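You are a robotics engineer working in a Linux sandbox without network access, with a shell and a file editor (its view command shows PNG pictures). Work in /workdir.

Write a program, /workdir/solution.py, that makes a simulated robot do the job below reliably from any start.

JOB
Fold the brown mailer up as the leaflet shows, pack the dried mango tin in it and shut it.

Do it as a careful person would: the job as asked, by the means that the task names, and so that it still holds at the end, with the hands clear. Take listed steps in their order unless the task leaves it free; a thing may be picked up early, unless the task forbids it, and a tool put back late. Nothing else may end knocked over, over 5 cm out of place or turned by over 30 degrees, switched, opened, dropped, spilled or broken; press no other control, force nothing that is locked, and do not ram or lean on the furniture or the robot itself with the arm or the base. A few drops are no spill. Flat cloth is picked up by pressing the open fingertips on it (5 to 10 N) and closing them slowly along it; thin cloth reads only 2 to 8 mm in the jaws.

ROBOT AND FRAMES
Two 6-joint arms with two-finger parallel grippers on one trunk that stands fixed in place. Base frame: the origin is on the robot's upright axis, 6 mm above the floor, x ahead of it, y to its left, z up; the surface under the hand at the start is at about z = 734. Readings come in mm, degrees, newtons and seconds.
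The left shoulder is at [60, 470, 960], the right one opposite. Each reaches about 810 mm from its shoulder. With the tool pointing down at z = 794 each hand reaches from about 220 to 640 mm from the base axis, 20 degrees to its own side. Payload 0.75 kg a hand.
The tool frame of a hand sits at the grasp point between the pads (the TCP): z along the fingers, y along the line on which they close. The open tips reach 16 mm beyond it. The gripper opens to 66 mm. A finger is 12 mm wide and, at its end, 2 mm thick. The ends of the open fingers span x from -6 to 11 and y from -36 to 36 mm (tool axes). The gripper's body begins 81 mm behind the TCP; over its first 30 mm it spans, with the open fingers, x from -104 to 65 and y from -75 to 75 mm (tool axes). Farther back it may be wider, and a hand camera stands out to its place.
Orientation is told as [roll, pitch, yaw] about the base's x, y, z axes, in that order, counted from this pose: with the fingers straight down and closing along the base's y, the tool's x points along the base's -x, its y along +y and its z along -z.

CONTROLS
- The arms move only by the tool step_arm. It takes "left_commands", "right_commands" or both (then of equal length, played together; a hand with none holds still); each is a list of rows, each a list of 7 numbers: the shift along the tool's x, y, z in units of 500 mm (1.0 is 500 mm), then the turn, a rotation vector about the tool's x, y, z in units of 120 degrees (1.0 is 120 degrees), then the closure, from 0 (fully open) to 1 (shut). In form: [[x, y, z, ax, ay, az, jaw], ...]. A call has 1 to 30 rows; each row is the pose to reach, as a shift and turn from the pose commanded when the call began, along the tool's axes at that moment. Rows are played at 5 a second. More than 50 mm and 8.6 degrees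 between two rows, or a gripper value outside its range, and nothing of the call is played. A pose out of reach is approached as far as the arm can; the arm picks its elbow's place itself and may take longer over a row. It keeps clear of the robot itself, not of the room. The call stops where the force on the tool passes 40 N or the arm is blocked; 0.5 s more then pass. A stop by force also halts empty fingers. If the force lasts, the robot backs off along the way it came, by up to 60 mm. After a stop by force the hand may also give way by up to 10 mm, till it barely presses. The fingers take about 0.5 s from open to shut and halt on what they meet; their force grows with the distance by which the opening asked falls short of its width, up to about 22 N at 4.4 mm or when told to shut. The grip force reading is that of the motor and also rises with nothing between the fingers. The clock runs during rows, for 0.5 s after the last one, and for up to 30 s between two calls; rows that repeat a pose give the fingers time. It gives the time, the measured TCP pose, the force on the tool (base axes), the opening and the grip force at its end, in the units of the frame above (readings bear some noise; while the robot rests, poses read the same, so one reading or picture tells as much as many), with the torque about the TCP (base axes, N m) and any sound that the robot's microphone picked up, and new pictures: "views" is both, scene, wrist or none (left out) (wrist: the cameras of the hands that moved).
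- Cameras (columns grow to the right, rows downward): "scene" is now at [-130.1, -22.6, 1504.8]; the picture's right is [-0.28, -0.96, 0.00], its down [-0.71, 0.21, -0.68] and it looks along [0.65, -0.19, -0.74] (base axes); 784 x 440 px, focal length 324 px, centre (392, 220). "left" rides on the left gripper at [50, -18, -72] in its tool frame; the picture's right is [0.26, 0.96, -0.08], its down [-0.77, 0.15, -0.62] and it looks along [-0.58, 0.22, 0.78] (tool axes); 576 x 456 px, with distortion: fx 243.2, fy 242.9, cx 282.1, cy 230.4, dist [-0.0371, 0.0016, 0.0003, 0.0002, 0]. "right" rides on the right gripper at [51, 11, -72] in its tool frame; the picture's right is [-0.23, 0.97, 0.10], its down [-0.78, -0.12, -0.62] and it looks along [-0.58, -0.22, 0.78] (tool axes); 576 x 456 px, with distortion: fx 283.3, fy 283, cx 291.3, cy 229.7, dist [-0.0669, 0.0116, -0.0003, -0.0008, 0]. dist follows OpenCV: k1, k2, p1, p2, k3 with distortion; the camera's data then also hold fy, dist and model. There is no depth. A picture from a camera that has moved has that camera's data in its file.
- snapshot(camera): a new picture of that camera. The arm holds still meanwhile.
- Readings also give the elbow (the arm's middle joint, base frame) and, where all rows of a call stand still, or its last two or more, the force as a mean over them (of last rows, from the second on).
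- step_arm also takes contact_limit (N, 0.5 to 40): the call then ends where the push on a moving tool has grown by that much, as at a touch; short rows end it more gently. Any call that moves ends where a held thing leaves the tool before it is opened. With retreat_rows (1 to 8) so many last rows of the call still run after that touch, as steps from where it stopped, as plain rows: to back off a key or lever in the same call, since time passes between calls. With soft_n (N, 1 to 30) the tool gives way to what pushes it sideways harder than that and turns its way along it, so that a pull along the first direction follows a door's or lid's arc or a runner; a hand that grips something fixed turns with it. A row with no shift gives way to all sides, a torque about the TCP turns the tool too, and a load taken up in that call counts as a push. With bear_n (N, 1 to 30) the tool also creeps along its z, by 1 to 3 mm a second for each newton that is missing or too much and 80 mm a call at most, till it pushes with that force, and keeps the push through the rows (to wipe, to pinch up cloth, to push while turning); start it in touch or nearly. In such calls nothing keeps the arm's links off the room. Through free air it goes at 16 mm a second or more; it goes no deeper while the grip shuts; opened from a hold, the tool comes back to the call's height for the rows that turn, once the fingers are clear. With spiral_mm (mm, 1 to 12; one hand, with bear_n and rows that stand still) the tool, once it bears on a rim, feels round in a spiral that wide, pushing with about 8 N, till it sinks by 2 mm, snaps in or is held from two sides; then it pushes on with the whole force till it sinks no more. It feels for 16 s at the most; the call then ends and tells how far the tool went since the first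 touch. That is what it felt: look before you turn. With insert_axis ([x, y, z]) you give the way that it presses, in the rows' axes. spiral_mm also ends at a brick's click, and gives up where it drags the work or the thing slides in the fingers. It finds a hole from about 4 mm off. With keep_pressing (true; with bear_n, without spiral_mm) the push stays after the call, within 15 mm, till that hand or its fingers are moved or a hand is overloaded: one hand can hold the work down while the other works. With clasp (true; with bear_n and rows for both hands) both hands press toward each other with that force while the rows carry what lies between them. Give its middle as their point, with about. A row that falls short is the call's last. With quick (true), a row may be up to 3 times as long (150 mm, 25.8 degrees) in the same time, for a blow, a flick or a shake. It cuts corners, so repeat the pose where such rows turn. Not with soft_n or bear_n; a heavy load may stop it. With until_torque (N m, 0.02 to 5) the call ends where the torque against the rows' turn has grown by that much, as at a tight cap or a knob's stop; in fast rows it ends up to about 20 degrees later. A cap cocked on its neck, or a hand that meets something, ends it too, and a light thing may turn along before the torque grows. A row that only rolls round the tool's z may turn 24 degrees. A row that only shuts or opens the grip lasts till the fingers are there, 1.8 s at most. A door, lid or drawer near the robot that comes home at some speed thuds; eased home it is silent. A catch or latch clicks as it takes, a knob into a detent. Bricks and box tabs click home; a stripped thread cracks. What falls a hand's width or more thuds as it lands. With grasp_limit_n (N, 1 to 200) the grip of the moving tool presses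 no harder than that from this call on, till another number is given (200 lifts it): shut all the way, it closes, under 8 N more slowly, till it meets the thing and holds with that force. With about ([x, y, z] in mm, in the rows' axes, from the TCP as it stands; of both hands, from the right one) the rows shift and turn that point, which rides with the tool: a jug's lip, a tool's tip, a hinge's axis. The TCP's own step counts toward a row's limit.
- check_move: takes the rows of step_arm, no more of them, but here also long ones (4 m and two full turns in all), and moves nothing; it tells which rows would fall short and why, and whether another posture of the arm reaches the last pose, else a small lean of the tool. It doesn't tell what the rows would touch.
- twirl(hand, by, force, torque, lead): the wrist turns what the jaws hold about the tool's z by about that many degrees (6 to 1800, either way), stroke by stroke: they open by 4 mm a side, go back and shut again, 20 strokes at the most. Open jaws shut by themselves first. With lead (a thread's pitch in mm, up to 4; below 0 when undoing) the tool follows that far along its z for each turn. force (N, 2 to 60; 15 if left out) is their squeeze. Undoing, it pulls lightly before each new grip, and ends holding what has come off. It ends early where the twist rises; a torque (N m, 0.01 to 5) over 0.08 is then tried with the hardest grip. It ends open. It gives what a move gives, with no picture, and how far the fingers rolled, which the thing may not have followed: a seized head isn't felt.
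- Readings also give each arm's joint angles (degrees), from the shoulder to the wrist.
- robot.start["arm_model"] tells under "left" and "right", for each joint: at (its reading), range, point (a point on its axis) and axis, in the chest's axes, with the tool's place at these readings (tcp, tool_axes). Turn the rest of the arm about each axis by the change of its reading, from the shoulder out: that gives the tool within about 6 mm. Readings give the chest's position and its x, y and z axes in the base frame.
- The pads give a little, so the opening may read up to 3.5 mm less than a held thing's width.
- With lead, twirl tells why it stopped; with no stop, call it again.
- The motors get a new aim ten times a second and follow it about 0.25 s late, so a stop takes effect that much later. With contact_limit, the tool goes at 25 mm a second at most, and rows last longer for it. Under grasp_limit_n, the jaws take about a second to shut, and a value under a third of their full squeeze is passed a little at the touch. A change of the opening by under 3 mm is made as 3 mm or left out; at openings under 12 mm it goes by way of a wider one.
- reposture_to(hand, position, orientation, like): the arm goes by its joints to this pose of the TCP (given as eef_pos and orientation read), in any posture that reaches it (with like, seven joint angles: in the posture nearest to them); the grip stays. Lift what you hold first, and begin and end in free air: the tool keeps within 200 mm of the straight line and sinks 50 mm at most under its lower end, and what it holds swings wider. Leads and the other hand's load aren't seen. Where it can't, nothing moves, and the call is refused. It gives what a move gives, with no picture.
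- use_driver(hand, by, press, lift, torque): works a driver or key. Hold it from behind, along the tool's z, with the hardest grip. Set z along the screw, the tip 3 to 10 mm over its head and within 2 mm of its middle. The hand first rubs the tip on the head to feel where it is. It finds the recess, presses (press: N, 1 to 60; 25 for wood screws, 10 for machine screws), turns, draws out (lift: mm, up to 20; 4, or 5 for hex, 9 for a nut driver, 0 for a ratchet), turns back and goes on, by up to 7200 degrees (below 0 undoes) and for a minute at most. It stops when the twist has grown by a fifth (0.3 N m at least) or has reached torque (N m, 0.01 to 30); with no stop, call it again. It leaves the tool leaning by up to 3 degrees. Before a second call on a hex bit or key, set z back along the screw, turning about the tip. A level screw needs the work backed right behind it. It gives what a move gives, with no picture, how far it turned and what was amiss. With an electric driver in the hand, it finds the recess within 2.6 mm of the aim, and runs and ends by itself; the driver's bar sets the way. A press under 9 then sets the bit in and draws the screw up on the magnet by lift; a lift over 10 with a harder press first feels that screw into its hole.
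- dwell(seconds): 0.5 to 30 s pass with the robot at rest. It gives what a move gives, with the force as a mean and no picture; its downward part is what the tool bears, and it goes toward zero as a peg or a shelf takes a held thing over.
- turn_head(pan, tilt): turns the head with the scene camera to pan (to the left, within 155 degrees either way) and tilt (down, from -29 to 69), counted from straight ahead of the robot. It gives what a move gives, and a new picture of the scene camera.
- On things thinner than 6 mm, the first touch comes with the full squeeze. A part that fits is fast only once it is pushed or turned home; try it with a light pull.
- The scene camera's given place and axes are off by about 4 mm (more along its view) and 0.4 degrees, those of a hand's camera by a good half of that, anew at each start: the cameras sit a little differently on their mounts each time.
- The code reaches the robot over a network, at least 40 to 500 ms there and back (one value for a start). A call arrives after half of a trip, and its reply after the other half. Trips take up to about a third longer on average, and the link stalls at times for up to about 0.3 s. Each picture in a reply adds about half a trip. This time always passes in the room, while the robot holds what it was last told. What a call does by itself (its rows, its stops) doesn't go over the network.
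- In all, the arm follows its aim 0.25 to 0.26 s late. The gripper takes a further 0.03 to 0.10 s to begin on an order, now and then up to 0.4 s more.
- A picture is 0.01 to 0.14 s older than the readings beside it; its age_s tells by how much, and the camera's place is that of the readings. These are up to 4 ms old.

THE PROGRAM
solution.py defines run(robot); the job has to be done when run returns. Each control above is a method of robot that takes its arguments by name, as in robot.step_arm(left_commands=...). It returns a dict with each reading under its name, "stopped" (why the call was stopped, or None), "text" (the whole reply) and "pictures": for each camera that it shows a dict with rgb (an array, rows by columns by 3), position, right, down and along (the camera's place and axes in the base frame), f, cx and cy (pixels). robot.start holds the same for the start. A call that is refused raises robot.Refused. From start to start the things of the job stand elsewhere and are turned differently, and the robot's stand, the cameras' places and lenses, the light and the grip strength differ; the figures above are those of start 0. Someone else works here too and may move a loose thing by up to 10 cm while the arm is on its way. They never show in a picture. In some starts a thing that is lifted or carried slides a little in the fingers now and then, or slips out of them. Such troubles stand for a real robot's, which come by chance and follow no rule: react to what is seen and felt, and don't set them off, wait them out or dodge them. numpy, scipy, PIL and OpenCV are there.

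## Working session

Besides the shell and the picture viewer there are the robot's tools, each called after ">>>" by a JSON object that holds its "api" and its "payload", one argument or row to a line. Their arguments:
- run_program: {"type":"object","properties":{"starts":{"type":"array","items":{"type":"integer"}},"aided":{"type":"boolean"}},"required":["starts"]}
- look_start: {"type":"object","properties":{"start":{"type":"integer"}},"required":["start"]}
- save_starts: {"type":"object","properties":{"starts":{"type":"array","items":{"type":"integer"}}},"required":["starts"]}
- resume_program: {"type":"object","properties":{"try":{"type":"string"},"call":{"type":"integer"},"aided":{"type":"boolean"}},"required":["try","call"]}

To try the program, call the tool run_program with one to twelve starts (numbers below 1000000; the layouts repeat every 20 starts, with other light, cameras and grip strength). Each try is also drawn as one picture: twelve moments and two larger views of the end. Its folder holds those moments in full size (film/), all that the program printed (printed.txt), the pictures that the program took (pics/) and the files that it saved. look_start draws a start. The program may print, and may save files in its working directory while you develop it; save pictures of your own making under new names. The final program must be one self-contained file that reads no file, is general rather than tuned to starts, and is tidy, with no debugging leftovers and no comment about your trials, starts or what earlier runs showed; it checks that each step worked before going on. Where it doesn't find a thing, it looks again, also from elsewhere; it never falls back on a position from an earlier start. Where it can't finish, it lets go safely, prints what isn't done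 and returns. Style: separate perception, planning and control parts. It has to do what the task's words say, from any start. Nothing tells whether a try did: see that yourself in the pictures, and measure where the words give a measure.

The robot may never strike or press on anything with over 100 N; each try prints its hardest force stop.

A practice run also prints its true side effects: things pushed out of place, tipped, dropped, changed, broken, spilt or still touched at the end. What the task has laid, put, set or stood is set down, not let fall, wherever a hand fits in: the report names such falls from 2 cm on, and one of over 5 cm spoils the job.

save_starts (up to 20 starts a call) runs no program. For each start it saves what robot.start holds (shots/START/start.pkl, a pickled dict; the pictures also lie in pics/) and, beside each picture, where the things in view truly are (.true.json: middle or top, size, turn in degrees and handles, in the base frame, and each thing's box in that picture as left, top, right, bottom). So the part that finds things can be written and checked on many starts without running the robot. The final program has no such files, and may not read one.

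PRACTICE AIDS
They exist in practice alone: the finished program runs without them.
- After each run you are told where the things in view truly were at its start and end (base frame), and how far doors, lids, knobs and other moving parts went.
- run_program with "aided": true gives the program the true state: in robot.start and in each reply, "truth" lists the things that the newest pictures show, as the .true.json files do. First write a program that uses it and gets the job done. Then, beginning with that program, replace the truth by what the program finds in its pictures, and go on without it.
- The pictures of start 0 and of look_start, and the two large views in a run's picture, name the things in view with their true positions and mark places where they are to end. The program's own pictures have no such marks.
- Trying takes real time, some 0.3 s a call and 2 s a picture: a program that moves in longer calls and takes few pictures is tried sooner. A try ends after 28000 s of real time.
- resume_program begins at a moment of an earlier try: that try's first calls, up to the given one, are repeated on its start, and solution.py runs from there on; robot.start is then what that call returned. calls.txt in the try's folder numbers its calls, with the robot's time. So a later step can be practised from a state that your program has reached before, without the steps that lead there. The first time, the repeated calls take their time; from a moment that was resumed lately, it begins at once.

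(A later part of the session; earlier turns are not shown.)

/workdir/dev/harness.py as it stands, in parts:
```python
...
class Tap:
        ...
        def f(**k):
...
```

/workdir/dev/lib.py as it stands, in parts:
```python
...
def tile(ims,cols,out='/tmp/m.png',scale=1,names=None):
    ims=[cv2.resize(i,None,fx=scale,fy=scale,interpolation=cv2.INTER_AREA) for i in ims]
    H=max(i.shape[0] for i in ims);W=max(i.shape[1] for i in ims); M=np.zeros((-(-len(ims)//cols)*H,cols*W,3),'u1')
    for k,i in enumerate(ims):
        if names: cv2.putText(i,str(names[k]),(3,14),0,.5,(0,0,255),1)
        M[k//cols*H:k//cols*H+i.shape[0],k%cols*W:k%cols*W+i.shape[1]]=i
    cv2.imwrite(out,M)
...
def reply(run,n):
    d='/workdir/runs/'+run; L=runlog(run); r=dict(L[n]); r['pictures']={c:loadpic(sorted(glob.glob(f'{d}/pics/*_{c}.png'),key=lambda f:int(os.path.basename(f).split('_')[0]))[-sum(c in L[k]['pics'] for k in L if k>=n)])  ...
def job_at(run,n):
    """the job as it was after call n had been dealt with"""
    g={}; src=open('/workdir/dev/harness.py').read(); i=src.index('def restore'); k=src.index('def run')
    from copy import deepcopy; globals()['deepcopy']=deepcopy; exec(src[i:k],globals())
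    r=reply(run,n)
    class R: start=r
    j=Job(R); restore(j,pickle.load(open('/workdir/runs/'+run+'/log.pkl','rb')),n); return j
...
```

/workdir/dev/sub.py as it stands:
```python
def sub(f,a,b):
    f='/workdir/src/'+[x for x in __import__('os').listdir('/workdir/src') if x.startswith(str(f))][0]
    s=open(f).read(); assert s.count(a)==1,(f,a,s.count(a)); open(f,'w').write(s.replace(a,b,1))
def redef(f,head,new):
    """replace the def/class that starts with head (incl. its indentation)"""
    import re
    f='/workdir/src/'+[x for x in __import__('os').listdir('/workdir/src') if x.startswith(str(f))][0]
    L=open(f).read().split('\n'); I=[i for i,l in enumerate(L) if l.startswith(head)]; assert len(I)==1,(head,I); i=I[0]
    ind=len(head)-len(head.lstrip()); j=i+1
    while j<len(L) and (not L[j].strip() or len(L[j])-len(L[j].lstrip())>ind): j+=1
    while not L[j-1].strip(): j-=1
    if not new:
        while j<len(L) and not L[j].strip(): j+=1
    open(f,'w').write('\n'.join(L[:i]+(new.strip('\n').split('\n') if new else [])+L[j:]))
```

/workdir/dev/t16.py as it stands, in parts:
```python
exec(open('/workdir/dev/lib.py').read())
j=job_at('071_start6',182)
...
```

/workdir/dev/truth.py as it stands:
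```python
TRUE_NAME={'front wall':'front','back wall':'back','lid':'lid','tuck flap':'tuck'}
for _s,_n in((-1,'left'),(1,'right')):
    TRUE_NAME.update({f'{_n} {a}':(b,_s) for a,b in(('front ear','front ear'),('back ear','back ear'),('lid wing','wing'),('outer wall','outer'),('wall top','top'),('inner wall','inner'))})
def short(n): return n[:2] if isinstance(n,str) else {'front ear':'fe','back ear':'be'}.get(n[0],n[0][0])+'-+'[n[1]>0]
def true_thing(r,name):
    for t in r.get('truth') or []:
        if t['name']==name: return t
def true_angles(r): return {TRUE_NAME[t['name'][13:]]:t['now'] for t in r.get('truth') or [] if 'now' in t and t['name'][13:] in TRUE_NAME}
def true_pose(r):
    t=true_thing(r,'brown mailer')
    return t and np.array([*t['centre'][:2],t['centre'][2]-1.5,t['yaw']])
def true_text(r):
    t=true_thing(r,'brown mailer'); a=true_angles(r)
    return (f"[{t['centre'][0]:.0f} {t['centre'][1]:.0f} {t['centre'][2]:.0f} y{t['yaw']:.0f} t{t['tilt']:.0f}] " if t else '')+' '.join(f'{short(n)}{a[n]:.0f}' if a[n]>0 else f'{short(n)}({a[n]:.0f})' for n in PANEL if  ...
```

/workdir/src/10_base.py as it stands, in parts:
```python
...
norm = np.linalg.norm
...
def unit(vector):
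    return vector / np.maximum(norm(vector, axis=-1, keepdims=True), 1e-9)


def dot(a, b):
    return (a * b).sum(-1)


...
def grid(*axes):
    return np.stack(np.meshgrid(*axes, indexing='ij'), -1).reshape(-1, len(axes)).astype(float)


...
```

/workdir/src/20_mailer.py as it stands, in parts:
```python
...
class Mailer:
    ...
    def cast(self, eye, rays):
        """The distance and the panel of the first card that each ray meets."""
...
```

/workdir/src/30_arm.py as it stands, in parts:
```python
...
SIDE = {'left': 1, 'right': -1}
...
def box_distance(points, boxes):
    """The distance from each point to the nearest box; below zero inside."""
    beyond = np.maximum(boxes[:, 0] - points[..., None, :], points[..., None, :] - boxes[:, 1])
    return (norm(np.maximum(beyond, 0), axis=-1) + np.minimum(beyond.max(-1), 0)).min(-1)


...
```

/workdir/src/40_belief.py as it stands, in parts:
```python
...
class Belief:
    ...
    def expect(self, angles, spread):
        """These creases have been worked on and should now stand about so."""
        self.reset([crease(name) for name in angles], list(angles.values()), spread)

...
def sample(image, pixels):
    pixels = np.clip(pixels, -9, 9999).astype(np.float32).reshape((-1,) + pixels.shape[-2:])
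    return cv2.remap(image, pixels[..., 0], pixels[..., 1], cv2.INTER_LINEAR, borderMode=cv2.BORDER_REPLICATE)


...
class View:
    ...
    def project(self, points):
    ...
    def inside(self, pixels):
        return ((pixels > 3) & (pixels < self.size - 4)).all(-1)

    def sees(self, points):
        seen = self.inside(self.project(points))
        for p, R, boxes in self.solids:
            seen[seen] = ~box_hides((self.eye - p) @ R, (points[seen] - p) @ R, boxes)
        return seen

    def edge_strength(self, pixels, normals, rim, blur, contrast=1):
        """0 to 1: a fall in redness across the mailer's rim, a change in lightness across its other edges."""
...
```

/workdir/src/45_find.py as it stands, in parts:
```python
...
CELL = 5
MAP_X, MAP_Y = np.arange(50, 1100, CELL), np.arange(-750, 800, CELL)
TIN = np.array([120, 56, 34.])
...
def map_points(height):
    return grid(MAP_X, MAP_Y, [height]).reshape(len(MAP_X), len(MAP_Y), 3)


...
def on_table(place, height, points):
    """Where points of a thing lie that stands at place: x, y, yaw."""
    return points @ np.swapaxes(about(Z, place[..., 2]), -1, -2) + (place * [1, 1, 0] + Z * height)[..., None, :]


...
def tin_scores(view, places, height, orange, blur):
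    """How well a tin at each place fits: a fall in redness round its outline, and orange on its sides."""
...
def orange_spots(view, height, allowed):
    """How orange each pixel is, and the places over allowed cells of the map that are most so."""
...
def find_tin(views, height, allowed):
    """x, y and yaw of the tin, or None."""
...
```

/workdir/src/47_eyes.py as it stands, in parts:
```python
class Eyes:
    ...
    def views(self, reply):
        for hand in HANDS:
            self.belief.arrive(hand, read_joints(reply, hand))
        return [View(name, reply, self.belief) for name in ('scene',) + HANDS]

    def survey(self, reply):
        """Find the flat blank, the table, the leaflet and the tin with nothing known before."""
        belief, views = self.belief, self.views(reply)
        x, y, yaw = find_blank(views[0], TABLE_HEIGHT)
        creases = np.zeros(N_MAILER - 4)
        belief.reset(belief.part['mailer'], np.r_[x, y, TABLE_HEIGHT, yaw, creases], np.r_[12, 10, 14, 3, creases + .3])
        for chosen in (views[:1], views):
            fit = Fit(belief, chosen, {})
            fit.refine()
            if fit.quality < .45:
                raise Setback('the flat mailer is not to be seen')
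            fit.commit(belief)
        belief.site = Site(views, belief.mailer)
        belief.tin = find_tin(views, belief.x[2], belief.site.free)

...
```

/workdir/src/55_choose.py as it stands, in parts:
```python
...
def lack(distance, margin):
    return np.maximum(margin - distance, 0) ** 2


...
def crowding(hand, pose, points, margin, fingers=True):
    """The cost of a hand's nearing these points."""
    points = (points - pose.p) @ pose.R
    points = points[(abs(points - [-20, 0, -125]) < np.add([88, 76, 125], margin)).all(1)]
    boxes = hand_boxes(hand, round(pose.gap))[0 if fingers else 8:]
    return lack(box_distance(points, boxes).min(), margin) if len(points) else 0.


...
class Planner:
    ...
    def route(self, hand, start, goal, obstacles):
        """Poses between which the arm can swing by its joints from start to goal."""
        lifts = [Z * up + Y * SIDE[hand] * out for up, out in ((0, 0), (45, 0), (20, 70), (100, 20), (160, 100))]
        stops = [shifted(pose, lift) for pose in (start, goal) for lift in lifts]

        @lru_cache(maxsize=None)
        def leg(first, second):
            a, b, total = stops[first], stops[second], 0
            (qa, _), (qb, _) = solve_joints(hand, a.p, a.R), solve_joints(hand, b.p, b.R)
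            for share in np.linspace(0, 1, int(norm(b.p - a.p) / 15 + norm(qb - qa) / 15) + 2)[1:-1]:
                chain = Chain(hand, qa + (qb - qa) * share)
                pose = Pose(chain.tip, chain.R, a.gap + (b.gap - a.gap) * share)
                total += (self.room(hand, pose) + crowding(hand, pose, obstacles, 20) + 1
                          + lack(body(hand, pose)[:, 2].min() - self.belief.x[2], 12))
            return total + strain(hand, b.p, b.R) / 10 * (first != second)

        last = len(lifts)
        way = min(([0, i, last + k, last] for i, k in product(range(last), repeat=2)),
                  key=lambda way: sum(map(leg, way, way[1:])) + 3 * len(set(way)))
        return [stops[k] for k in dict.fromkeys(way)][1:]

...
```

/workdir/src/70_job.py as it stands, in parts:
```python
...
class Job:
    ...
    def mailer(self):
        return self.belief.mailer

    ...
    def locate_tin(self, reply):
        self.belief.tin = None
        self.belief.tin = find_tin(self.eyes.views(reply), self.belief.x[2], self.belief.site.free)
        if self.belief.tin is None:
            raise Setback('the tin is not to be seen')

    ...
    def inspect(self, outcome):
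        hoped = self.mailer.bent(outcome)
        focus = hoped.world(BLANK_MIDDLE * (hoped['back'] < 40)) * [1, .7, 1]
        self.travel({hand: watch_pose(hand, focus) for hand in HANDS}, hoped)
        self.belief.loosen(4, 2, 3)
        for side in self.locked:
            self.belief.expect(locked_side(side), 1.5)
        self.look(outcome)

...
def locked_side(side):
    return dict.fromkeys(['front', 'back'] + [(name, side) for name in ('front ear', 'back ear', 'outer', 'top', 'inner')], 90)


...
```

```bash
cd /workdir && python3 - <<'E'
exec(open('/workdir/dev/sub.py').read())
sub('55',"lifts = [Z * up + Y * SIDE[hand] * out for up, out in ((0, 0), (45, 0), (20, 70), (100, 20), (160, 100))]",
"lifts = np.multiply([(0, 0, 0), (0, 0, 45), (0, 70, 20), (0, 20, 100), (-45, 0, 85), (0, 100, 160)], [1, SIDE[hand], 1])")
sub('55',"""    return lack(box_distance(points, boxes).min(), margin) if len(points) else 0.""",
"""    nearest = box_distance(points, boxes).min(initial=margin)
    return lack(nearest, margin) + 20 * lack(nearest, 6)""")
sub('70',"self.belief.expect(locked_side(side), 1.5)","self.belief.expect(locked_side(side), .3)")
E
cat src/45_find.py; grep -v '^ *$' runs/071_start5/printed.txt | awk '/STEP #241/{p=1} p' | head -20 | cut -c1-260
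```

```text
# ======================================================================================
# Perception: finding things from scratch
# ======================================================================================
TABLE_HEIGHT = 740
CELL = 5
MAP_X, MAP_Y = np.arange(50, 1100, CELL), np.arange(-750, 800, CELL)
TIN = np.array([120, 56, 34.])
TIN_BOX = np.array([[[-.5, -.5, 0], [.5, .5, 1]]]) * TIN
LEAFLET = np.array([[(0, -210, -50), (195, 210, 130)], [(45, -210, 130), (150, 210, 270)]], float)
FINGER_EDGES = np.array([[(-13.6, 2.3, -25), (-4.85, 0, 0)], [(-4.85, 0, 0), (4.85, 0, 0)],
                         [(4.85, 2.5, 0), (9.9, 13.3, -25)]])


def grown(mask, radius):
    return cv2.dilate(np.uint8(mask), cv2.getStructuringElement(cv2.MORPH_ELLIPSE, (2 * radius + 1,) * 2)) > 0


def map_points(height):
    return grid(MAP_X, MAP_Y, [height]).reshape(len(MAP_X), len(MAP_Y), 3)


def from_above(view, height):
    """The picture's log colours on the map of the table, and which cells it shows."""
    points = map_points(height)
    return sample(view.logs, view.project(points)), view.sees(points.reshape(-1, 3)).reshape(points.shape[:2])


def find_fingers(view, belief, reply):
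    """Learn where the camera sits on its hand from the outline of the open fingers."""
    hand, shares = view.name, np.linspace(.15, .85, 8)[:, None]
    edges = FINGER_EDGES + Y * reply[hand + '_width'] / 2
    edges = np.vstack([edges, edges * [1, -1, 1]])
    local = (edges[:, :1] + (edges[:, 1:] - edges[:, :1]) * shares).reshape(-1, 3)
    R = tool_axes(reply[hand + '_orientation'])
    points = reply[hand + '_eef_pos'] + (local + TIP) @ R.T
    view.correct(np.zeros(6))
    along = view.project(points + .01 * np.repeat(edges[:, 1] - edges[:, 0], 8, 0) @ R.T) - view.project(points)
    normals = unit(along)[:, ::-1] * [1, -1] * np.sign(local[:, 1:2])
    shift = np.zeros(3)
    for step, blur in ((2, 2.), (.5, 1.), (.15, 1.)):
        trials = shift + grid(*[np.arange(-4, 5) * step] * 3)
        rise = dot(sample(slopes(view.lightness, blur), view.project(points - (trials @ R.T)[:, None])), normals)
        scores = np.tanh(rise * 5 * blur).mean(1) - .002 * dot(trials, trials) / 2.5 ** 2
        shift = trials[scores.argmax()]
    if scores.max() > .3:
        H = np.zeros((3, len(belief.x)))
        H[:, belief.part[hand, 'mount']] = R.T @ view.matrix[:3, belief.part[hand, 'mount']]
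        belief.absorb(H, np.eye(3) / .5 ** 2, (shift - H @ belief.x) / .5 ** 2)
    return scores.max() > .3


def redder_than_table(view, height, margin):
    """A map that is 1 where the picture is clearly redder than the table, -1 on the table, 0 if unknown."""
    logs, seen = from_above(view, height)
    seen &= logs[..., 1] < max(view.logs[..., 1].max() - .05, np.median(logs[seen, 1]) + .1)
    redness = logs[..., 0] - logs[..., 1]
    ahead = seen & (norm(map_points(0) - [420, 0, 0], axis=-1) < 350)
    return np.clip((redness - np.percentile(redness[ahead], 25)) / margin - 1, -1, 1) * seen


def match_shape(scores, yaws, template):
    """The x, y and yaw at which a template, a function of points in its own frame, best fits a map."""
    window, best = grid(*[np.arange(-60, 61) * CELL] * 2, [0]).reshape(121, 121, 3), (-np.inf,)
    for yaw in yaws:
        fits = cv2.matchTemplate(np.float32(np.pad(scores, 60)), np.float32(template(window @ about(Z, yaw))),
                                 cv2.TM_CCORR)
        row, column = np.unravel_index(fits.argmax(), fits.shape)
        best = max(best, (fits.max(), MAP_X[row], MAP_Y[column], yaw))
    return np.array(best[1:], float)


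def find_blank(view, height):
    def template(points):
        shape = panel_at(points) < 255
        inner, outer = shape & grown(~shape, 5), ~shape & grown(shape, 5)
        return shape / shape.sum() + inner / inner.sum() - 2 * outer / outer.sum()

    return match_shape(redder_than_table(view, height, .08), range(-180, 180, 3), template)


def find_leaflet(view, height, table, blank, yaw):
    """The middle of the leaflet's lower edge, and the direction in which it leans back."""
    def template(points):
        back, aside = points[..., 0], abs(points[..., 1])
        sheet = (back > 0) & (aside < LEAFLET[0, 1, 1])
        return sheet * (.3 + (back < 50)) - (~sheet & (abs(back) < 50) & (aside < 270))

    scores = np.where(blank, -1, redder_than_table(view, height, .05)) * table
    return match_shape(scores, yaw + np.arange(-24, 25, 2), template)


def on_table(place, height, points):
    """Where points of a thing lie that stands at place: x, y, yaw."""
    return points @ np.swapaxes(about(Z, place[..., 2]), -1, -2) + (place * [1, 1, 0] + Z * height)[..., None, :]


def tin_corners(place, height):
    return on_table(place, height, grid([-.5, .5], [-.5, .5], [0, 1]) * TIN)


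def tin_scores(view, places, height, orange, blur):
    """How well a tin at each place fits: a fall in redness round its outline, and orange on its sides."""
    feet = np.vstack([grid(np.linspace(-48, 48, 7), [-28, 28], [0]), grid([-60, 60], np.linspace(-18, 18, 4), [0])])
    outward = np.trunc(feet / TIN * 2)
    feet, outward = on_table(places, height, feet), on_table(places * Z, 0, outward)
    facing = np.maximum(dot(unit(view.eye - feet), outward), 0)
    rim = feet + Z * TIN[2] * (facing == 0)[..., None]
    pixels = view.project(rim)
    normals = unit(view.project(rim + np.cross(Z, outward)) - pixels)[..., ::-1] * [-1, 1]
    outline = view.edge_strength(pixels, normals, np.array(True), blur, contrast=2)
    sides = sum(sample(orange, view.project(feet + Z * z)) for z in (8, 24)) / 2
    label = sample(orange, view.project(on_table(places, height, grid([-40, 0, 40], [-12, 12], [TIN[2]]))))
    return outline.mean(1) + .3 * dot(sides, facing) / (facing.sum(1) + .5) - .6 * label.mean(1)


def orange_spots(view, height, allowed):
    """How orange each pixel is, and the places over allowed cells of the map that are most so."""
    rgb, cells = view.rgb / view.white, map_points(height + TIN[2] / 2)[allowed]
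    orange = 1.5 * rgb[..., 0] - .5 * rgb[..., 1] - 1.7 * rgb[..., 2]
    pixels, spots = view.project(cells), []
    strength = sample(cv2.GaussianBlur(orange, (0, 0), 1), pixels[:, None])[:, 0] * view.inside(pixels)
    top = max(strength.max(), .15)
    while len(spots) < 3 and strength.max() > max(.05, .3 * top):
        spots.append(cells[strength.argmax()] * [1, 1, 0])
        strength[norm((cells - spots[-1])[:, :2], axis=1) < 130] = 0
    return np.clip(orange / top, 0, 1), spots


def find_tin(views, height, allowed):
    """x, y and yaw of the tin, or None."""
    oranges, spots = zip(*(orange_spots(view, height, allowed) for view in views))

    def best_near(place, step, count):
        trials = place + grid(*[np.arange(-count, count + 1) * step] * 3) * [1, 1, 1.3]
        middle, total, weight = place * [1, 1, 0] + Z * height, np.zeros(len(trials)), .1
        for view, orange in zip(views, oranges):
            pixel = norm(middle - view.eye) / view.data['f']
            share = view.sees(tin_corners(place, height)).mean() * 3 / max(pixel, 1)
            if share:
                total += share * tin_scores(view, trials, height, orange, max(1., round(.6 * step / pixel)))
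                weight += share
        return total.max() / weight, tuple(trials[total.argmax()])

    found = [best_near(np.array(best_near(spot, 9, 7)[1]), 2.5, 4) for spot in sum(spots, [])]
    score, place = best_near(np.array(max(found)[1]), .7, 4) if found else (0, None)
    return np.array(place) if score > .4 else None


def table_top(votes):
    """The turned rectangle of the map that holds the most votes, its far long side left open, and its yaw."""
    cells, best = map_points(0)[::2, ::2].reshape(-1, 3), (-np.inf,)
    for yaw in np.arange(-90, 90, 1.5):
        bins = np.int32((cells @ about(Z, yaw))[:, :2] / 10 + 150.5)
        table = np.bincount(bins @ [300, 1], votes[::2, ::2].ravel(), 300 * 300).reshape(300, 300)
        sums = np.cumsum(np.cumsum(table, 0), 1)
        sums = sums[50:] - sums[:-50]
        totals = sums - np.minimum.accumulate(sums, 1)
        front, left = np.unravel_index(totals.argmax(), totals.shape)
        best = max(best, (totals.max(), yaw, front + 1, sums[front, :left + 1].argmin() + 1, left + 1))
    _, yaw, front, right, left = best
    bins = map_points(0) @ about(Z, yaw) / 10 + 150.5
    return (bins[..., 0] >= front) & (bins[..., 1] >= right) & (bins[..., 1] < left), yaw


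class Site:
    """Where the table top is, and where the leaflet stands on it."""

    def __init__(self, views, mailer):
        height = mailer.origin[2]
        blank = panel_at(mailer.local(map_points(height))) < 255
        votes = sum(self.table_votes(view, height, blank) * (1 if view.name == 'scene' else .3) for view in views)
        near = norm(map_points(0) - [250, 0, 0], axis=-1) < 650
        table, yaw = table_top((np.where(blank, 0, votes) - .02) * near)
        self.leaflet = find_leaflet(next(view for view in views if view.name == 'scene'), height, table, blank, yaw)
        inner, outer = (cv2.distanceTransform(np.uint8(part), cv2.DIST_L2, 5) for part in (table, ~table))
        self.depth = np.clip(inner - outer, -200, 200) * CELL
        self.free = table & near & (self.from_leaflet(map_points(0), 0) > 20) & (MAP_X[:, None] < 700)

    @staticmethod
    def table_votes(view, height, blank):
        """1 where the map has the tint of the table round the blank, -1 where not, 0 in glare or hidden."""
        logs, seen = from_above(view, height)
        logs = cv2.GaussianBlur(logs, (0, 0), 1)
        tint, ring = logs[..., ::2] - logs[..., 1:2], seen & grown(blank, 16) & ~grown(blank, 3)
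        if ring.sum() < 200:
            return 0
        ring &= tint[..., 0] < np.percentile(tint[ring, 0], 60)
        unlike = norm((tint - np.median(tint[ring], 0)) / [.09, .12], axis=-1)
        light = logs[..., 1] - np.median(logs[ring, 1])
        votes = np.clip(3 - 3 * np.maximum(unlike, -light / .6), -1, 1)
        return np.where(light > .05, np.maximum(votes, 0), votes) * seen

    def inland(self, points):
        """How far points lie inside the table's edge."""
        cells = (points[..., 1::-1] - [MAP_Y[0], MAP_X[0]]) / CELL
        return sample(self.depth, cells.reshape(-1, 1, 2)).reshape(points.shape[:-1])

    def from_leaflet(self, points, height):
        return box_distance((points - np.r_[self.leaflet[:2], height]) @ about(Z, self.leaflet[2]), LEAFLET)


STEP #241 870s pack the tin
Trying to pack the tin: the tin is not to be seen.
#246 887s look q0.93 [364 -19 747 y-85] fr90 ba90 li(-11) tu50 fe-83 be-84 w-92 o-89 t-90 i-90 fe+94 be+90 w+93 o+89 t+90 i+90 | [364 -21 748 y-85 t0] li(-10) tu49 be-90 w-92 o-90 t-92 i-87 fe+90 be+90 w+91 o+90 t+93 i+86
  => [364 -21 748 y-85 t0] li(-10) tu49 be-90 w-92 o-90 t-92 i-87 fe+90 be+90 w+91 o+90 t+93 i+86 
STEP #246 887s pack the tin
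  File "solution.py", line 1957, in main
    j.complete()
  File "solution.py", line 1843, in complete
    self.attempt(step)
  File "solution.py", line 1932, in _at
    print(f'STEP #{TAP.n} {TAP.last["time"]:.0f}s {step.name}'); _att(self,step)
  File "solution.py", line 1847, in attempt
    step.action()
  File "solution.py", line 1760, in pack_tin
    (_, hand, flip, lean), way = min((self.plan.tin_grips([self.belief.tin, box + way * Z]), way) for way in (0, 180))
  File "solution.py", line 1760, in <genexpr>
    (_, hand, flip, lean), way = min((self.plan.tin_grips([self.belief.tin, box + way * Z]), way) for way in (0, 180))
  File "solution.py", line 1264, in tin_grips
    poses = [tin_grip(hand, place + flip * Z, self.belief.x[2], lean) for place in places]
                            ~~~~~~^~~~~~~~~~
```

```bash
cd /workdir && python3 - <<'E'
exec(open('/workdir/dev/lib.py').read())
run='071_start5'
for n in (243,):
    j=job_at(run,n-1); print(j.belief.tin); r=reply(run,n); vs=j.eyes.views(r)
    fr=j.belief.site.free.astype('u1')*255
    t=j.belief.tin; im=cv2.cvtColor(fr,cv2.COLOR_GRAY2BGR); cv2.circle(im,(int((t[1]-MAP_Y[0])/5),int((t[0]-MAP_X[0])/5)),4,(0,0,255),-1)
    tile([v.rgb[...,::-1].astype('u1').copy() for v in vs]+[im[::-1,::-1].copy()],2)
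    for v in vs: print(v.name,orange_spots(v,j.belief.x[2],j.belief.site.free)[1])
    j.belief.tin=None; vs=j.eyes.views(r); print(find_tin(vs,j.belief.x[2],j.belief.site.free))
E
```

```text
[ 555.   -300.     -5.96]
scene [array([ 500., -310.,    0.]), array([ 670., -480.,    0.]), array([325., -80.,   0.])]
left [array([ 365., -170.,    0.]), array([ 465., -375.,    0.]), array([335.,   5.,   0.])]
right [array([ 510., -270.,    0.])]
None
```

View /tmp/m.png

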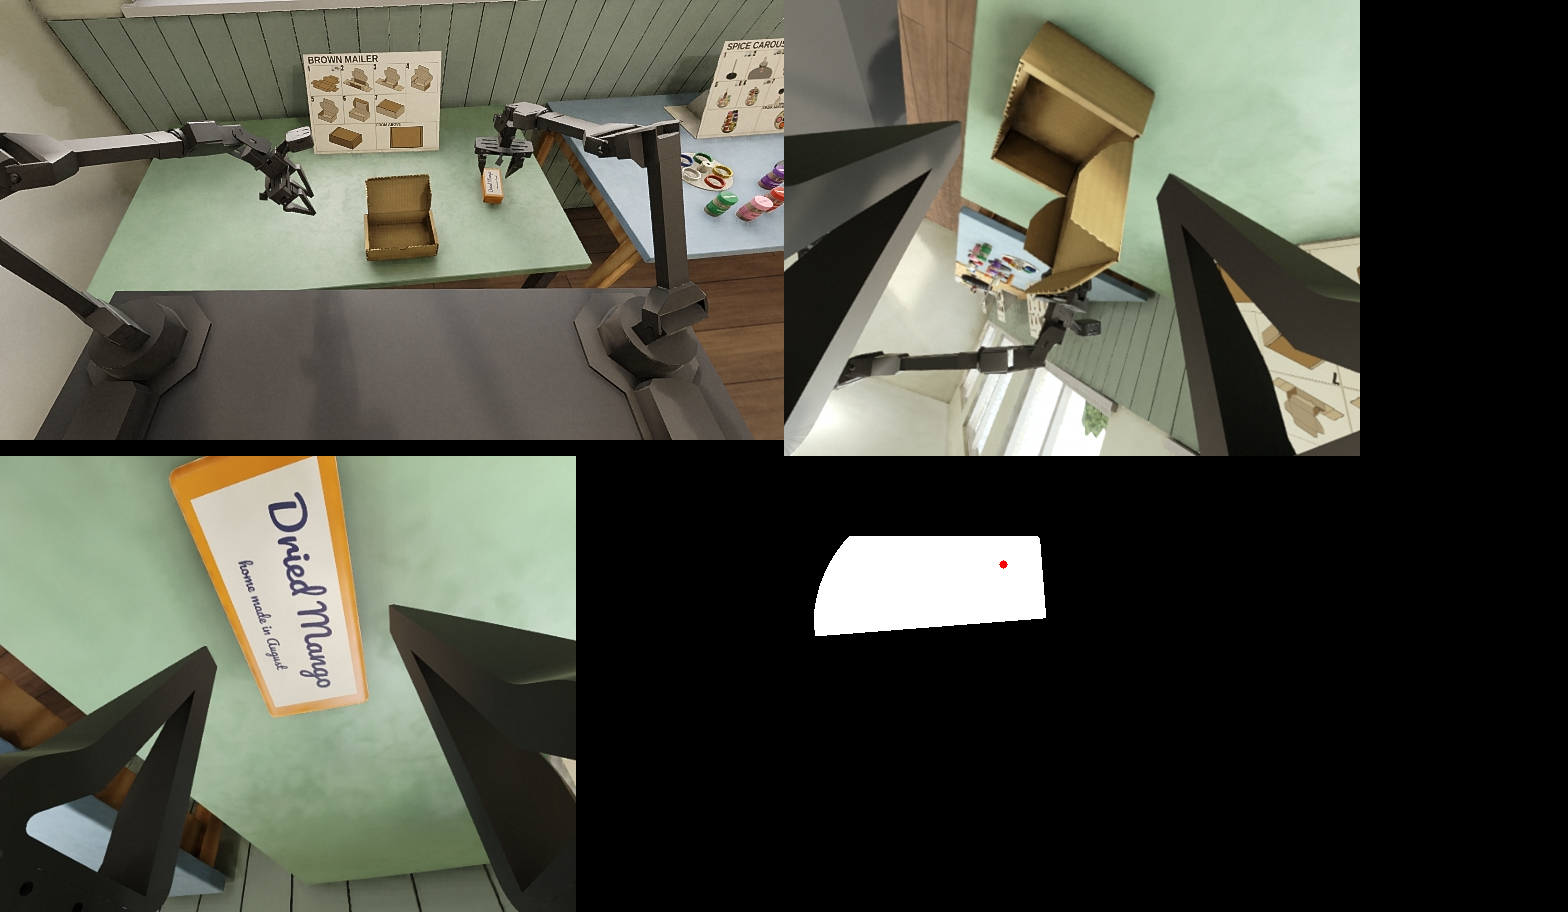

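```bash
cd /workdir && sed -n 1,45p src/40_belief.py; sed -n 60,266p src/40_belief.py; sed -n 291,320p src/40_belief.py
```

```text
# ======================================================================================
# Perception: one Gaussian belief over the mailer and the errors of arms and cameras
# ======================================================================================
FIELD_NODES = grid([220, 400, 580], [-100, 80, 260, 440], [740, 920, 1100])
N_TOOL = 15 + 3 * len(FIELD_NODES) + 6


def error_basis(hand, q):
    """How the true fingertip pose differs from the read one: a known part, and a matrix for the unknowns."""
    chain = Chain(hand, q)
    by_joint = np.hstack([chain.levers * RAD, chain.axes]).T
    shift = np.eye(6)[:, :3]
    by_stand = np.hstack([np.cross(np.eye(3), chain.tip - SHOULDER[hand]) * RAD, np.eye(3)]).T
    by_length = shift @ np.stack([chain.upper[:, 2], chain.fore[:, 2], chain.R[:, 2]], 1)
    field = unit(np.exp(-(norm(chain.tip * [1, SIDE[hand], 1] - FIELD_NODES, axis=1) / 200) ** 2))
    basis = np.hstack([by_joint * [.4, .15, .15, 1.6, 1.6, 2.5], by_stand * .15, by_length * 2, shift * 3,
                       np.kron(shift, field) * 2.8, np.diag([.9, .9, .9, .3, .3, .3])])
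    wrist_load = -np.cross(chain.axes[4], chain.R @ [-.059, 0, .76])[2]
    return -.45 * wrist_load * by_joint[:, 4], basis


class Belief:
    def __init__(self):
        sizes = [('mailer', N_MAILER), ('scene', 6)] + [(hand, N_TOOL) for hand in HANDS]
        sizes += [((hand, 'mount'), 6) for hand in HANDS]
        ends = np.cumsum([size for _, size in sizes])
        self.part = {name: np.arange(end - size, end) for (name, size), end in zip(sizes, ends)}
        self.x, self.P = np.zeros(ends[-1]), np.eye(ends[-1])
        self.last_tip = {hand: np.zeros(3) for hand in HANDS}
        self.site = self.tin = None

    @property
    def mailer(self):
        return Mailer(self.x)

    def twin(self):
        other = copy(self)
        other.x, other.P = self.x.copy(), self.P.copy()
        return other

    def reset(self, index, value, spread):
        self.x[index] = value
        self.P[index, :] = self.P[:, index] = 0
        self.P[index, index] = np.square(spread)

        chain, error = Chain(hand, q), self.arm_error(hand, q)
        return chain.tip + error[:3], turn(error[3:]) @ chain.R

    def arrive(self, hand, q):
        """The part of an arm's error that holds only nearby fades as the hand travels."""
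        tip, local = Chain(hand, q).tip, self.part[hand][-6:]
        kept = .9 * np.exp(-.5 * (norm(tip - self.last_tip[hand]) / 60) ** 2)
        self.last_tip[hand] = tip
        self.x[local] *= kept
        self.P[local, :] *= kept
        self.P[:, local] *= kept
        self.P[local, local] += 1 - kept ** 2

    def camera_error(self, name, position, q):
        """The shift and turn of a camera as a known part plus a matrix times x, and the point of turning."""
        matrix = np.zeros((6, len(self.x)))
        if name == 'scene':
            matrix[:, self.part[name]] = np.diag([5, 5, 5, .45, .45, .45])
            return np.zeros(6), matrix, position
        chain = Chain(name, q)
        known, matrix[:, self.part[name]] = error_basis(name, q)
        lever = np.cross(chain.R.T, chain.tip - position).T * RAD
        matrix[:, self.part[name, 'mount']] = np.block([[chain.R * 2.6, lever * .25], [0 * chain.R, chain.R * .25]])
        return known, matrix, chain.tip

    def absorb(self, H, information, pull):
        """Take in a measurement of H @ x, given by its information matrix and the pull of its residuals."""
        PH = self.P @ H.T
        gain = PH @ np.linalg.inv(np.eye(len(H)) + information @ H @ PH)
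        self.x += gain @ pull
        self.P -= gain @ information @ PH.T
        self.P = (self.P + self.P.T) / 2

    def touch(self, hand, q, height):
        """The fingertips are known to be this high over the table."""
        self.arrive(hand, q)
        H = np.zeros((1, len(self.x)))
        H[0, 2], H[0, self.part[hand]] = -1, error_basis(hand, q)[1][2]
        miss = height - (self.true_pose(hand, q)[0][2] - self.x[2])
        self.absorb(H, np.eye(1), np.array([miss]))


def sample(image, pixels):
    pixels = np.clip(pixels, -9, 9999).astype(np.float32).reshape((-1,) + pixels.shape[-2:])
    return cv2.remap(image, pixels[..., 0], pixels[..., 1], cv2.INTER_LINEAR, borderMode=cv2.BORDER_REPLICATE)


def slopes(image, blur):
    image = cv2.GaussianBlur(image, (0, 0), blur)
    return np.dstack([cv2.Sobel(image, -1, 1, 0), cv2.Sobel(image, -1, 0, 1)]) / 8


class View:
    """One picture, its camera as the belief corrects it, and what of the robot may be in the way."""

    def __init__(self, name, reply, belief):
        self.name, self.data = name, reply['pictures'][name]
        self.rgb = self.data['rgb'].astype(np.float32)
        self.size = np.array(self.rgb.shape[1::-1])
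        self.white = np.percentile(self.rgb[::4, ::4, :2].mean(2), 97)
        self.logs = logs = np.log(self.rgb + .15 * self.white)
        self.fields = {}
        self.redness, self.lightness = logs[..., 0] - logs[..., 1], logs[..., :2].mean(2)
        joints = {hand: read_joints(reply, hand) for hand in HANDS}
        self.known, self.matrix, self.pivot = belief.camera_error(name, np.array(self.data['position']),
                                                                  joints.get(name))
        self.correct(self.known + self.matrix @ belief.x)
        self.solids = [(np.zeros(3), np.eye(3), DECK)]
        if belief.tin is not None:
            self.solids.append((np.r_[belief.tin[:2], belief.x[2]], about(Z, belief.tin[2]), TIN_BOX))
        for hand, q in joints.items():
            boxes, chain = hand_boxes(hand, reply[hand + '_width']), Chain(hand, q)
            boxes = boxes[:8] + [[-2], [2]] if hand == name else boxes + [[-4], [4]]
            self.solids.append((*belief.true_pose(hand, q), boxes))
            if hand != name:
                self.solids.append((chain.elbow, chain.fore, np.array([[[-35, -45, -30], [35, 45, 300]]])))

    def correct(self, error):
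        R = turn(error[3:])
        self.eye = self.pivot + R @ (self.data['position'] - self.pivot) + error[:3]
        self.axes = R @ np.stack([self.data[key] for key in ('right', 'down', 'along')], 1)

    def project(self, points):
        data, local = self.data, (points - self.eye) @ self.axes
        depth = np.maximum(local[..., 2], .5 * norm(local[..., :2], axis=-1) + 1e-6)
        x, y = local[..., 0] / depth, local[..., 1] / depth
        k1, k2, p1, p2, k3 = data.get('dist', np.zeros(5))
        r = x * x + y * y
        swell = 1 + r * (k1 + r * (k2 + r * k3)) + 2 * (p1 * y + p2 * x)
        return np.stack([(x * swell + p2 * r) * data['f'] + data['cx'],
                         (y * swell + p1 * r) * data.get('fy', data['f']) + data['cy']], -1)

    def inside(self, pixels):
        return ((pixels > 3) & (pixels < self.size - 4)).all(-1)

    def sees(self, points):
        seen = self.inside(self.project(points))
        for p, R, boxes in self.solids:
            seen[seen] = ~box_hides((self.eye - p) @ R, (points[seen] - p) @ R, boxes)
        return seen

    def edge_strength(self, pixels, normals, rim, blur, contrast=1):
        """0 to 1: a fall in redness across the mailer's rim, a change in lightness across its other edges."""
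        if blur not in self.fields:
            self.fields[blur] = np.dstack([slopes(self.redness, blur) / -.10, slopes(self.lightness, blur) / .15])
            self.fields[blur] *= 2.5 * np.hypot(blur, 1)
        field = sample(self.fields[blur], pixels).reshape(pixels.shape[:-1] + (4,))
        slope = np.where(rim[..., None], field[..., :2], field[..., 2:])
        across = dot(slope, normals)
        across = np.where(rim, np.maximum(across, 0), abs(across))
        return np.tanh(across / contrast) * (across ** 2 / (dot(slope, slope) + 1e-6)) ** 2 * self.inside(pixels)


class Edges:
    """The edges of the mailer that one view should show."""

    def __init__(self, view, mailer, chosen=slice(None)):
        panels = EDGE_PANEL[chosen]
        points, faces = mailer.locate(panels, EDGE_POINT[chosen]), mailer.R[panels][:, :, 2]
        outward = apply(mailer.R[panels], EDGE_NORMAL[chosen])
        along, rays = np.cross(faces, outward), unit(points - view.eye)
        aside = unit(np.cross(along, rays))
        aside *= np.sign(dot(aside, outward))[:, None]
        points = points + faces * np.sign(dot(faces, aside))[:, None] * CARD / 2
        seen = view.sees(points) & (abs(dot(along, rays)) < .95)
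        panels, points, along, aside, faces = (part[seen] for part in (panels, points, along, aside, faces))
        distance = norm(points - view.eye, axis=1)
        pixel = distance[:, None] / view.data['f']
        near, behind = mailer.cast(view.eye, unit(points + aside * .5 - view.eye))
        far, _ = mailer.cast(view.eye, unit(points + aside * (1.5 + 2 * pixel) - view.eye))
        rim = np.isinf(near) & np.isinf(far)
        step = np.isfinite(near) & (near > distance - 5) & (abs(dot(mailer.R[behind][:, :, 2], faces)) < .9)
        keep = rim | step
        self.panels, self.points, self.rim = panels[keep], points[keep], rim[keep]
        self.pixels = view.project(self.points)
        flow = view.project(self.points[:, None] + np.eye(3)) - self.pixels[:, None]
        self.normals = unit(np.einsum('ni,nij->nj', along[keep], flow))[:, ::-1] * [1, -1]
        self.normals *= np.sign(dot(self.normals, np.einsum('ni,nij->nj', aside[keep], flow)))[:, None]
        self.gain = apply(flow, self.normals)

    def jacobian(self, view, mailer):
        """How far each edge moves across itself, in pixels, with the mailer's state and the camera's error."""
        every = np.arange(len(PANELS))
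        axes, pivots = apply(mailer.R, AXES), mailer.locate(every, PIVOTS)
        axes[0] = Z
        bends = dot(np.cross(axes, self.points[:, None] - pivots), self.gain[:, None]) * MOVED_BY[self.panels]
        return (np.hstack([self.gain, bends * RAD]),
                -np.hstack([self.gain, np.cross(self.points - view.pivot, self.gain) * RAD]))

    def search(self, view, reach):
        """For each edge, where across it the picture's three best edges within reach lie, and their strength."""
        steps = np.arange(-reach.max() - 1, reach.max() + 1.1, .5 if reach.max() < 9 else 1)
        pixels = self.pixels[:, None] + steps[:, None] * self.normals[:, None]
        strength = view.edge_strength(pixels, self.normals[:, None], self.rim[:, None], 1.)
        a, b, c = strength[:, :-2], strength[:, 1:-1], strength[:, 2:]
        places = steps[1:-1] + (steps[1] - steps[0]) * np.clip(.5 * (a - c) / np.minimum(a - 2 * b + c, -1e-9), -1, 1)
        peaks = b * ((b >= a) & (b > c) & (b > .3) & (abs(places) <= reach[:, None]))
        best = np.argsort(-peaks, 1)[:, :3]
        return np.take_along_axis(places, best, 1), np.take_along_axis(peaks, best, 1)


class Fit:
    """Brings the mailer's state and the cameras' errors into line with the pictures of one moment."""

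    def __init__(self, belief, views, angles):
        self.belief, self.views = belief.twin(), views
        self.H = np.vstack([np.eye(len(belief.x))[:N_MAILER]] + [view.matrix for view in views])
        self.suppose(angles, 6)
        self.y = self.prior.copy()
        self.information, self.quality = np.zeros_like(self.spread), 0.

    def suppose(self, angles, spread):
        belief = self.belief
        belief.expect(angles, spread)
        self.prior = self.H @ belief.x + np.concatenate([np.zeros(N_MAILER)] + [view.known for view in self.views])
        self.spread = self.H @ belief.P @ self.H.T

    def arrange(self):
        for view, error in zip(self.views, self.y[N_MAILER:].reshape(-1, 6)):
            view.correct(error)
        return Mailer(self.y)

    def slide(self, shifts, yaws, blur):
        """Move the mailer to the best of a grid of places."""
        mailer, moves = self.arrange(), grid(shifts, shifts, [0])
        scores = np.zeros((len(yaws), len(moves)))
        for view, (k, yaw) in product(self.views, enumerate(yaws)):
            edges = Edges(view, mailer.placed(*mailer.origin[:2], mailer.yaw + yaw), slice(None, None, 2))
            rim = edges.rim
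            if rim.any():
                pixels = view.project(edges.points[rim] + moves[:, None])
                width = max(1., round(blur * np.median(norm(edges.gain[rim], axis=1))))
                scores[k] += (view.edge_strength(pixels, edges.normals[rim], rim[rim], width) - .15).sum(1)
        k, i = np.unravel_index(scores.argmax(), scores.shape)
        self.y[:4] += np.r_[moves[i], yaws[k]]
        return scores[k, i]

    def score(self, mailer):
        """Edges that the pictures show count for this state of the mailer, and those they lack against it."""
        total = 0.
        for view in self.views:
            edges = Edges(view, mailer)
            if len(edges.points):
                strength = edges.search(view, 1 + norm(edges.gain, axis=1))[1][:, 0]
                total += (strength - np.where(edges.rim, .45, .3)).sum()
        return total

                    parts.append((J, noise, slack, edges.rim, *edges.search(view, 2.5 * (slack + noise) + 1)))
            if not parts:
                return
            J, noise, slack, rim, places, strength = (np.concatenate(part) for part in zip(*parts))
            step, rows = np.zeros(len(self.y)), np.arange(len(J))
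            for narrowing in (1.5, 1, .7, .5, .4):
                width = 1.5 * noise + narrowing * slack
                fitness = strength / (1 + ((places - (J @ step)[:, None]) / width[:, None]) ** 2) ** 2
                pick = fitness.argmax(1)
                weight = fitness[rows, pick] * np.where(rim, .25, .1) / (noise ** 2 + (.1 * slack) ** 2)
                self.information = (J.T * weight) @ J
                step = np.linalg.solve(self.information + stiffness,
                                       (J.T * weight) @ places[rows, pick] - stiffness @ (self.y - self.prior))
            self.y += step
        found = fitness[rows, pick] > .12
        self.quality = found[rim].sum() / (rim.sum() + 5)
        self.arrange()

    def commit(self, belief):
        pull = (self.information + np.linalg.inv(self.spread)) @ (self.y - self.prior)
        belief.x, belief.P = self.belief.x, self.belief.P
        belief.absorb(self.H, self.information, pull)
```

```bash
cd /workdir && sed -n 60,160p src/20_mailer.py
```

```text
    cell = np.clip((points[..., :2] - SHEET_ORIGIN) * SHEET_SCALE + .5, 0, np.array(SHEET.shape[::-1]) - 1)
    return SHEET[cell[..., 1].astype(int), cell[..., 0].astype(int)]


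def sample_edges(spacing=5):
    """Points along all outlines: their panel, their place on the blank and their outward normal."""
    rows = []
    for k, outline in [(k, panel.outline) for k, panel in enumerate(PANELS)] + [(0, slot) for slot in SLOTS]:
        for a, b in zip(outline, np.roll(outline, -1, 0)):
            count, (du, dv) = int(norm(b - a) / spacing), unit(b - a)
            rows += [(k, *(a + (b - a) * (i + .5) / count), CARD / 2, dv, -du, 0) for i in range(count)]
    rows = np.array(rows)
    return rows[:, 0].astype(int), rows[:, 1:4], rows[:, 4:]


def sample_faces(spacing=12):
    points = grid(np.arange(-198, 199, spacing), np.arange(-106, 265, spacing), [CARD / 2])
    points = points[panel_at(points) < 255]
    return panel_at(points).astype(int), points


def lineage():
    """[i, k] tells whether the crease of panel k moves panel i."""
    moved = np.eye(len(PANELS), dtype=bool)
    for k, panel in enumerate(PANELS[1:], 1):
        moved[k] |= moved[panel.parent]
    return moved


EDGE_PANEL, EDGE_POINT, EDGE_NORMAL = sample_edges()
FACE_PANEL, FACE_POINT = sample_faces()
MOVED_BY = lineage()
PIVOTS = np.array([panel.pivot for panel in PANELS])
AXES = np.cross([panel.out for panel in PANELS], Z)


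def crease(name):
    """Where a crease's angle is kept in a mailer's state."""
    return 3 + PANEL[name]


class Mailer:
    """The mailer in one state: x, y, table height, yaw, then the angles of all creases."""

    def __init__(self, state):
        self.state = state = np.array(state[:N_MAILER], float)
        self.origin, self.yaw = state[:3], state[3]
        bends = turn(AXES * state[3:, None])
        self.R, self.t = np.empty_like(bends), np.empty_like(PIVOTS)
        self.R[0], self.t[0] = about(Z, self.yaw), self.origin
        for k, panel in enumerate(PANELS[1:], 1):
            self.R[k] = self.R[panel.parent] @ bends[k]
            self.t[k] = self.t[panel.parent] + (self.R[panel.parent] - self.R[k]) @ panel.pivot
        self.axes = self.R[0]

    def __getitem__(self, name):
        return self.state[crease(name)]

    def bent(self, angles):
        state = self.state.copy()
        for name, angle in angles.items():
            state[crease(name)] = angle
        return Mailer(state)

    def placed(self, x, y, yaw):
        return Mailer(np.r_[x, y, self.state[2], yaw, self.state[4:]])

    def unplaced(self):
        return Mailer(np.r_[0, 0, 0, 0, self.state[4:]])

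    def locate(self, panels, points):
        """Where places of the flat blank are now."""
        return apply(self.R[panels], points) + self.t[panels]

    def world(self, points):
        return np.asarray(points, float) @ self.axes.T + self.origin

    def local(self, points):
        return (points - self.origin) @ self.axes

    def surface(self):
        return np.vstack([self.locate(FACE_PANEL, FACE_POINT), self.locate(EDGE_PANEL, EDGE_POINT)[::2]])

    def cast(self, eye, rays):
        """The distance and the panel of the first card that each ray meets."""
        starts = np.einsum('kji,kj->ki', self.R, eye - self.t)[:, None]
        ways = rays @ self.R
        depth = (CARD / 2 - starts[..., 2]) / np.where(abs(ways[..., 2]) < 1e-6, 1e-6, ways[..., 2])
        hit = panel_at(starts + depth[..., None] * ways) == np.arange(len(PANELS))[:, None]
        depth = np.where(hit & (depth > 0), depth, np.inf)
        return depth.min(0), depth.argmin(0)


FLAT = Mailer(np.zeros(N_MAILER))
```

```bash
cd /workdir && python3 - <<'E'
exec(open('/workdir/dev/sub.py').read())
redef('45','def tin_scores','''def tin_scores(view, places, height, orange, shown, blur):
    """How well a tin at each place fits (a fall in redness round it, orange on its sides), and how much of it shows."""
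    feet = np.vstack([grid(np.linspace(-48, 48, 7), [-28, 28], [0]), grid([-60, 60], np.linspace(-18, 18, 4), [0])])
    outward = np.trunc(feet / TIN * 2)
    feet, outward = on_table(places, height, feet), on_table(places * Z, 0, outward)
    facing = np.maximum(dot(unit(view.eye - feet), outward), 0)
    rim = feet + Z * TIN[2] * (facing == 0)[..., None]
    pixels = view.project(rim)
    seen = read_map(shown, feet) * view.inside(pixels)
    normals = unit(view.project(rim + np.cross(Z, outward)) - pixels)[..., ::-1] * [-1, 1]
    outline = view.edge_strength(pixels, normals, np.array(True), blur, contrast=2)
    sides = sum(sample(orange, view.project(feet + Z * z)) for z in (8, 24)) / 2
    label = sample(orange, view.project(on_table(places, height, grid([-40, 0, 40], [-12, 12], [TIN[2]]))))
    return (dot(outline, seen) / (seen.sum(1) + .5) + .3 * dot(sides, facing * seen) / (dot(facing, seen) + .5)
            - .6 * label.mean(1)), seen.mean(1)
''')
redef('45','def find_tin','''def unhidden(view, mailer):
    """A map that is 1 where neither the robot nor the mailer would hide the top of the tin."""
    points = map_points(mailer.origin[2] + TIN[2])
    flat = points.reshape(-1, 3)
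    seen = view.sees(flat)
    seen[seen] = mailer.cast(view.eye, unit(flat[seen] - view.eye))[0] > norm(flat[seen] - view.eye, axis=1)
    return np.float32(seen.reshape(points.shape[:2]))


def find_tin(views, mailer, allowed):
    """x, y and yaw of the tin, or None."""
    height, maps = mailer.origin[2], [unhidden(view, mailer) for view in views]
    oranges, spots = zip(*(orange_spots(view, height, allowed & (shown > 0)) for view, shown in zip(views, maps)))

    def best_near(place, step, count):
        trials = place + grid(*[np.arange(-count, count + 1) * step] * 3) * [1, 1, 1.3]
        evidence, weight = 0, .3
        for view, orange, shown in zip(views, oranges, maps):
            pixel = norm(place * [1, 1, 0] + Z * height - view.eye) / view.data['f']
            score, share = tin_scores(view, trials, height, orange, shown, max(1., round(.6 * step / pixel)))
            share *= 3 / max(pixel, 1)
            evidence, weight = evidence + share * (score - .1), weight + share
        best = evidence.argmax()
        return evidence[best] / weight[best], tuple(trials[best])

    found = [best_near(np.array(best_near(spot, 9, 7)[1]), 2.5, 4) for spot in sum(spots, [])]
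    score, place = best_near(np.array(max(found)[1]), .7, 4) if found else (0, None)
    find_tin.score=score,sorted(round(f[0],2) for f in found)
    return np.array(place) if score > .3 else None
''')
sub('45','''def from_above(view''','''def read_map(table_map, points):
    cells = (points[..., 1::-1] - [MAP_Y[0], MAP_X[0]]) / CELL
    return sample(table_map, np.atleast_2d(cells)).reshape(points.shape[:-1])


def from_above(view''')
sub('45','''        cells = (points[..., 1::-1] - [MAP_Y[0], MAP_X[0]]) / CELL
        return sample(self.depth, cells.reshape(-1, 1, 2)).reshape(points.shape[:-1])''','''        return read_map(self.depth, points)''')
sub('45','''    rgb, cells = view.rgb / view.white, map_points(height + TIN[2] / 2)[allowed]''','''    rgb, cells = view.rgb / view.white, map_points(height + TIN[2] / 2)''')
sub('45','''    strength = sample(cv2.GaussianBlur(orange, (0, 0), 1), pixels[:, None])[:, 0] * view.inside(pixels)
''','''    strength = (sample(cv2.GaussianBlur(orange, (0, 0), 1), pixels) * view.inside(pixels) * allowed).ravel()
    cells = cells.reshape(-1, 3)
''')
sub('47','belief.tin = find_tin(views, belief.x[2], belief.site.free)','belief.tin = find_tin(views, belief.mailer, belief.site.free)')
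sub('70','find_tin(self.eyes.views(reply), self.belief.x[2], self.belief.site.free)','find_tin(self.eyes.views(reply), self.mailer, self.belief.site.free)')
E
ls runs | tr '\n' ' ' | cut -c1-3000; cat dev/truth.py
```

```text
002_start1 003_start0 004_start2 005_start2 006_start5 007_start19 007_start22 007_start4 008_start5 009_start5 010_start5 011_start5 012_start5 013_start5 014_start0 015_start5 016_start5 017_start5 018_start5 019_start5 020_start5 021_start5 022_start5 023_start5 024_start5 025_start10 025_start11 025_start7 025_start8 026_start0 027_start0 028_start0 029_start0 030_start0 031_start0 032_start0 033_start0 034_start0 035_start0 036_start0 036_start1 036_start2 036_start3 036_start4 036_start5 037_start0 038_start0 039_start0 040_start0 041_start0 042_start0 043_start0 044_start0 045_start0 046_start0 047_start0 048_start0 049_start0 050_start0 051_start0 052_start0 053_start0 054_start0 055_start0 056_start0 057_start0 058_start0 059_start0 060_start0 061_start0 062_start0 063_start0 064_start0 065_start0 066_start0 067_start0 068_start1 068_start2 068_start3 068_start4 069_start2 070_start1 070_start2 070_start3 070_start4 071_start1 071_start5 071_start6 071_start7 072_start1 073_start1 074_start1 075_start1 076_start1 077_start1 078_start6 079_start1 080_start1 081_start1 082_start1 083_start1 084_start5 085_start5 086_start5 
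TRUE_NAME={'front wall':'front','back wall':'back','lid':'lid','tuck flap':'tuck'}
for _s,_n in((-1,'left'),(1,'right')):
    TRUE_NAME.update({f'{_n} {a}':(b,_s) for a,b in(('front ear','front ear'),('back ear','back ear'),('lid wing','wing'),('outer wall','outer'),('wall top','top'),('inner wall','inner'))})
def short(n): return n[:2] if isinstance(n,str) else {'front ear':'fe','back ear':'be'}.get(n[0],n[0][0])+'-+'[n[1]>0]
def true_thing(r,name):
    for t in r.get('truth') or []:
        if t['name']==name: return t
def true_angles(r): return {TRUE_NAME[t['name'][13:]]:t['now'] for t in r.get('truth') or [] if 'now' in t and t['name'][13:] in TRUE_NAME}
def true_pose(r):
    t=true_thing(r,'brown mailer')
    return t and np.array([*t['centre'][:2],t['centre'][2]-1.5,t['yaw']])
def true_text(r):
    t=true_thing(r,'brown mailer'); a=true_angles(r)
    return (f"[{t['centre'][0]:.0f} {t['centre'][1]:.0f} {t['centre'][2]:.0f} y{t['yaw']:.0f} t{t['tilt']:.0f}] " if t else '')+' '.join(f'{short(n)}{a[n]:.0f}' if a[n]>0 else f'{short(n)}({a[n]:.0f})' for n in PANEL if n in a and abs(a[n])>2)
```

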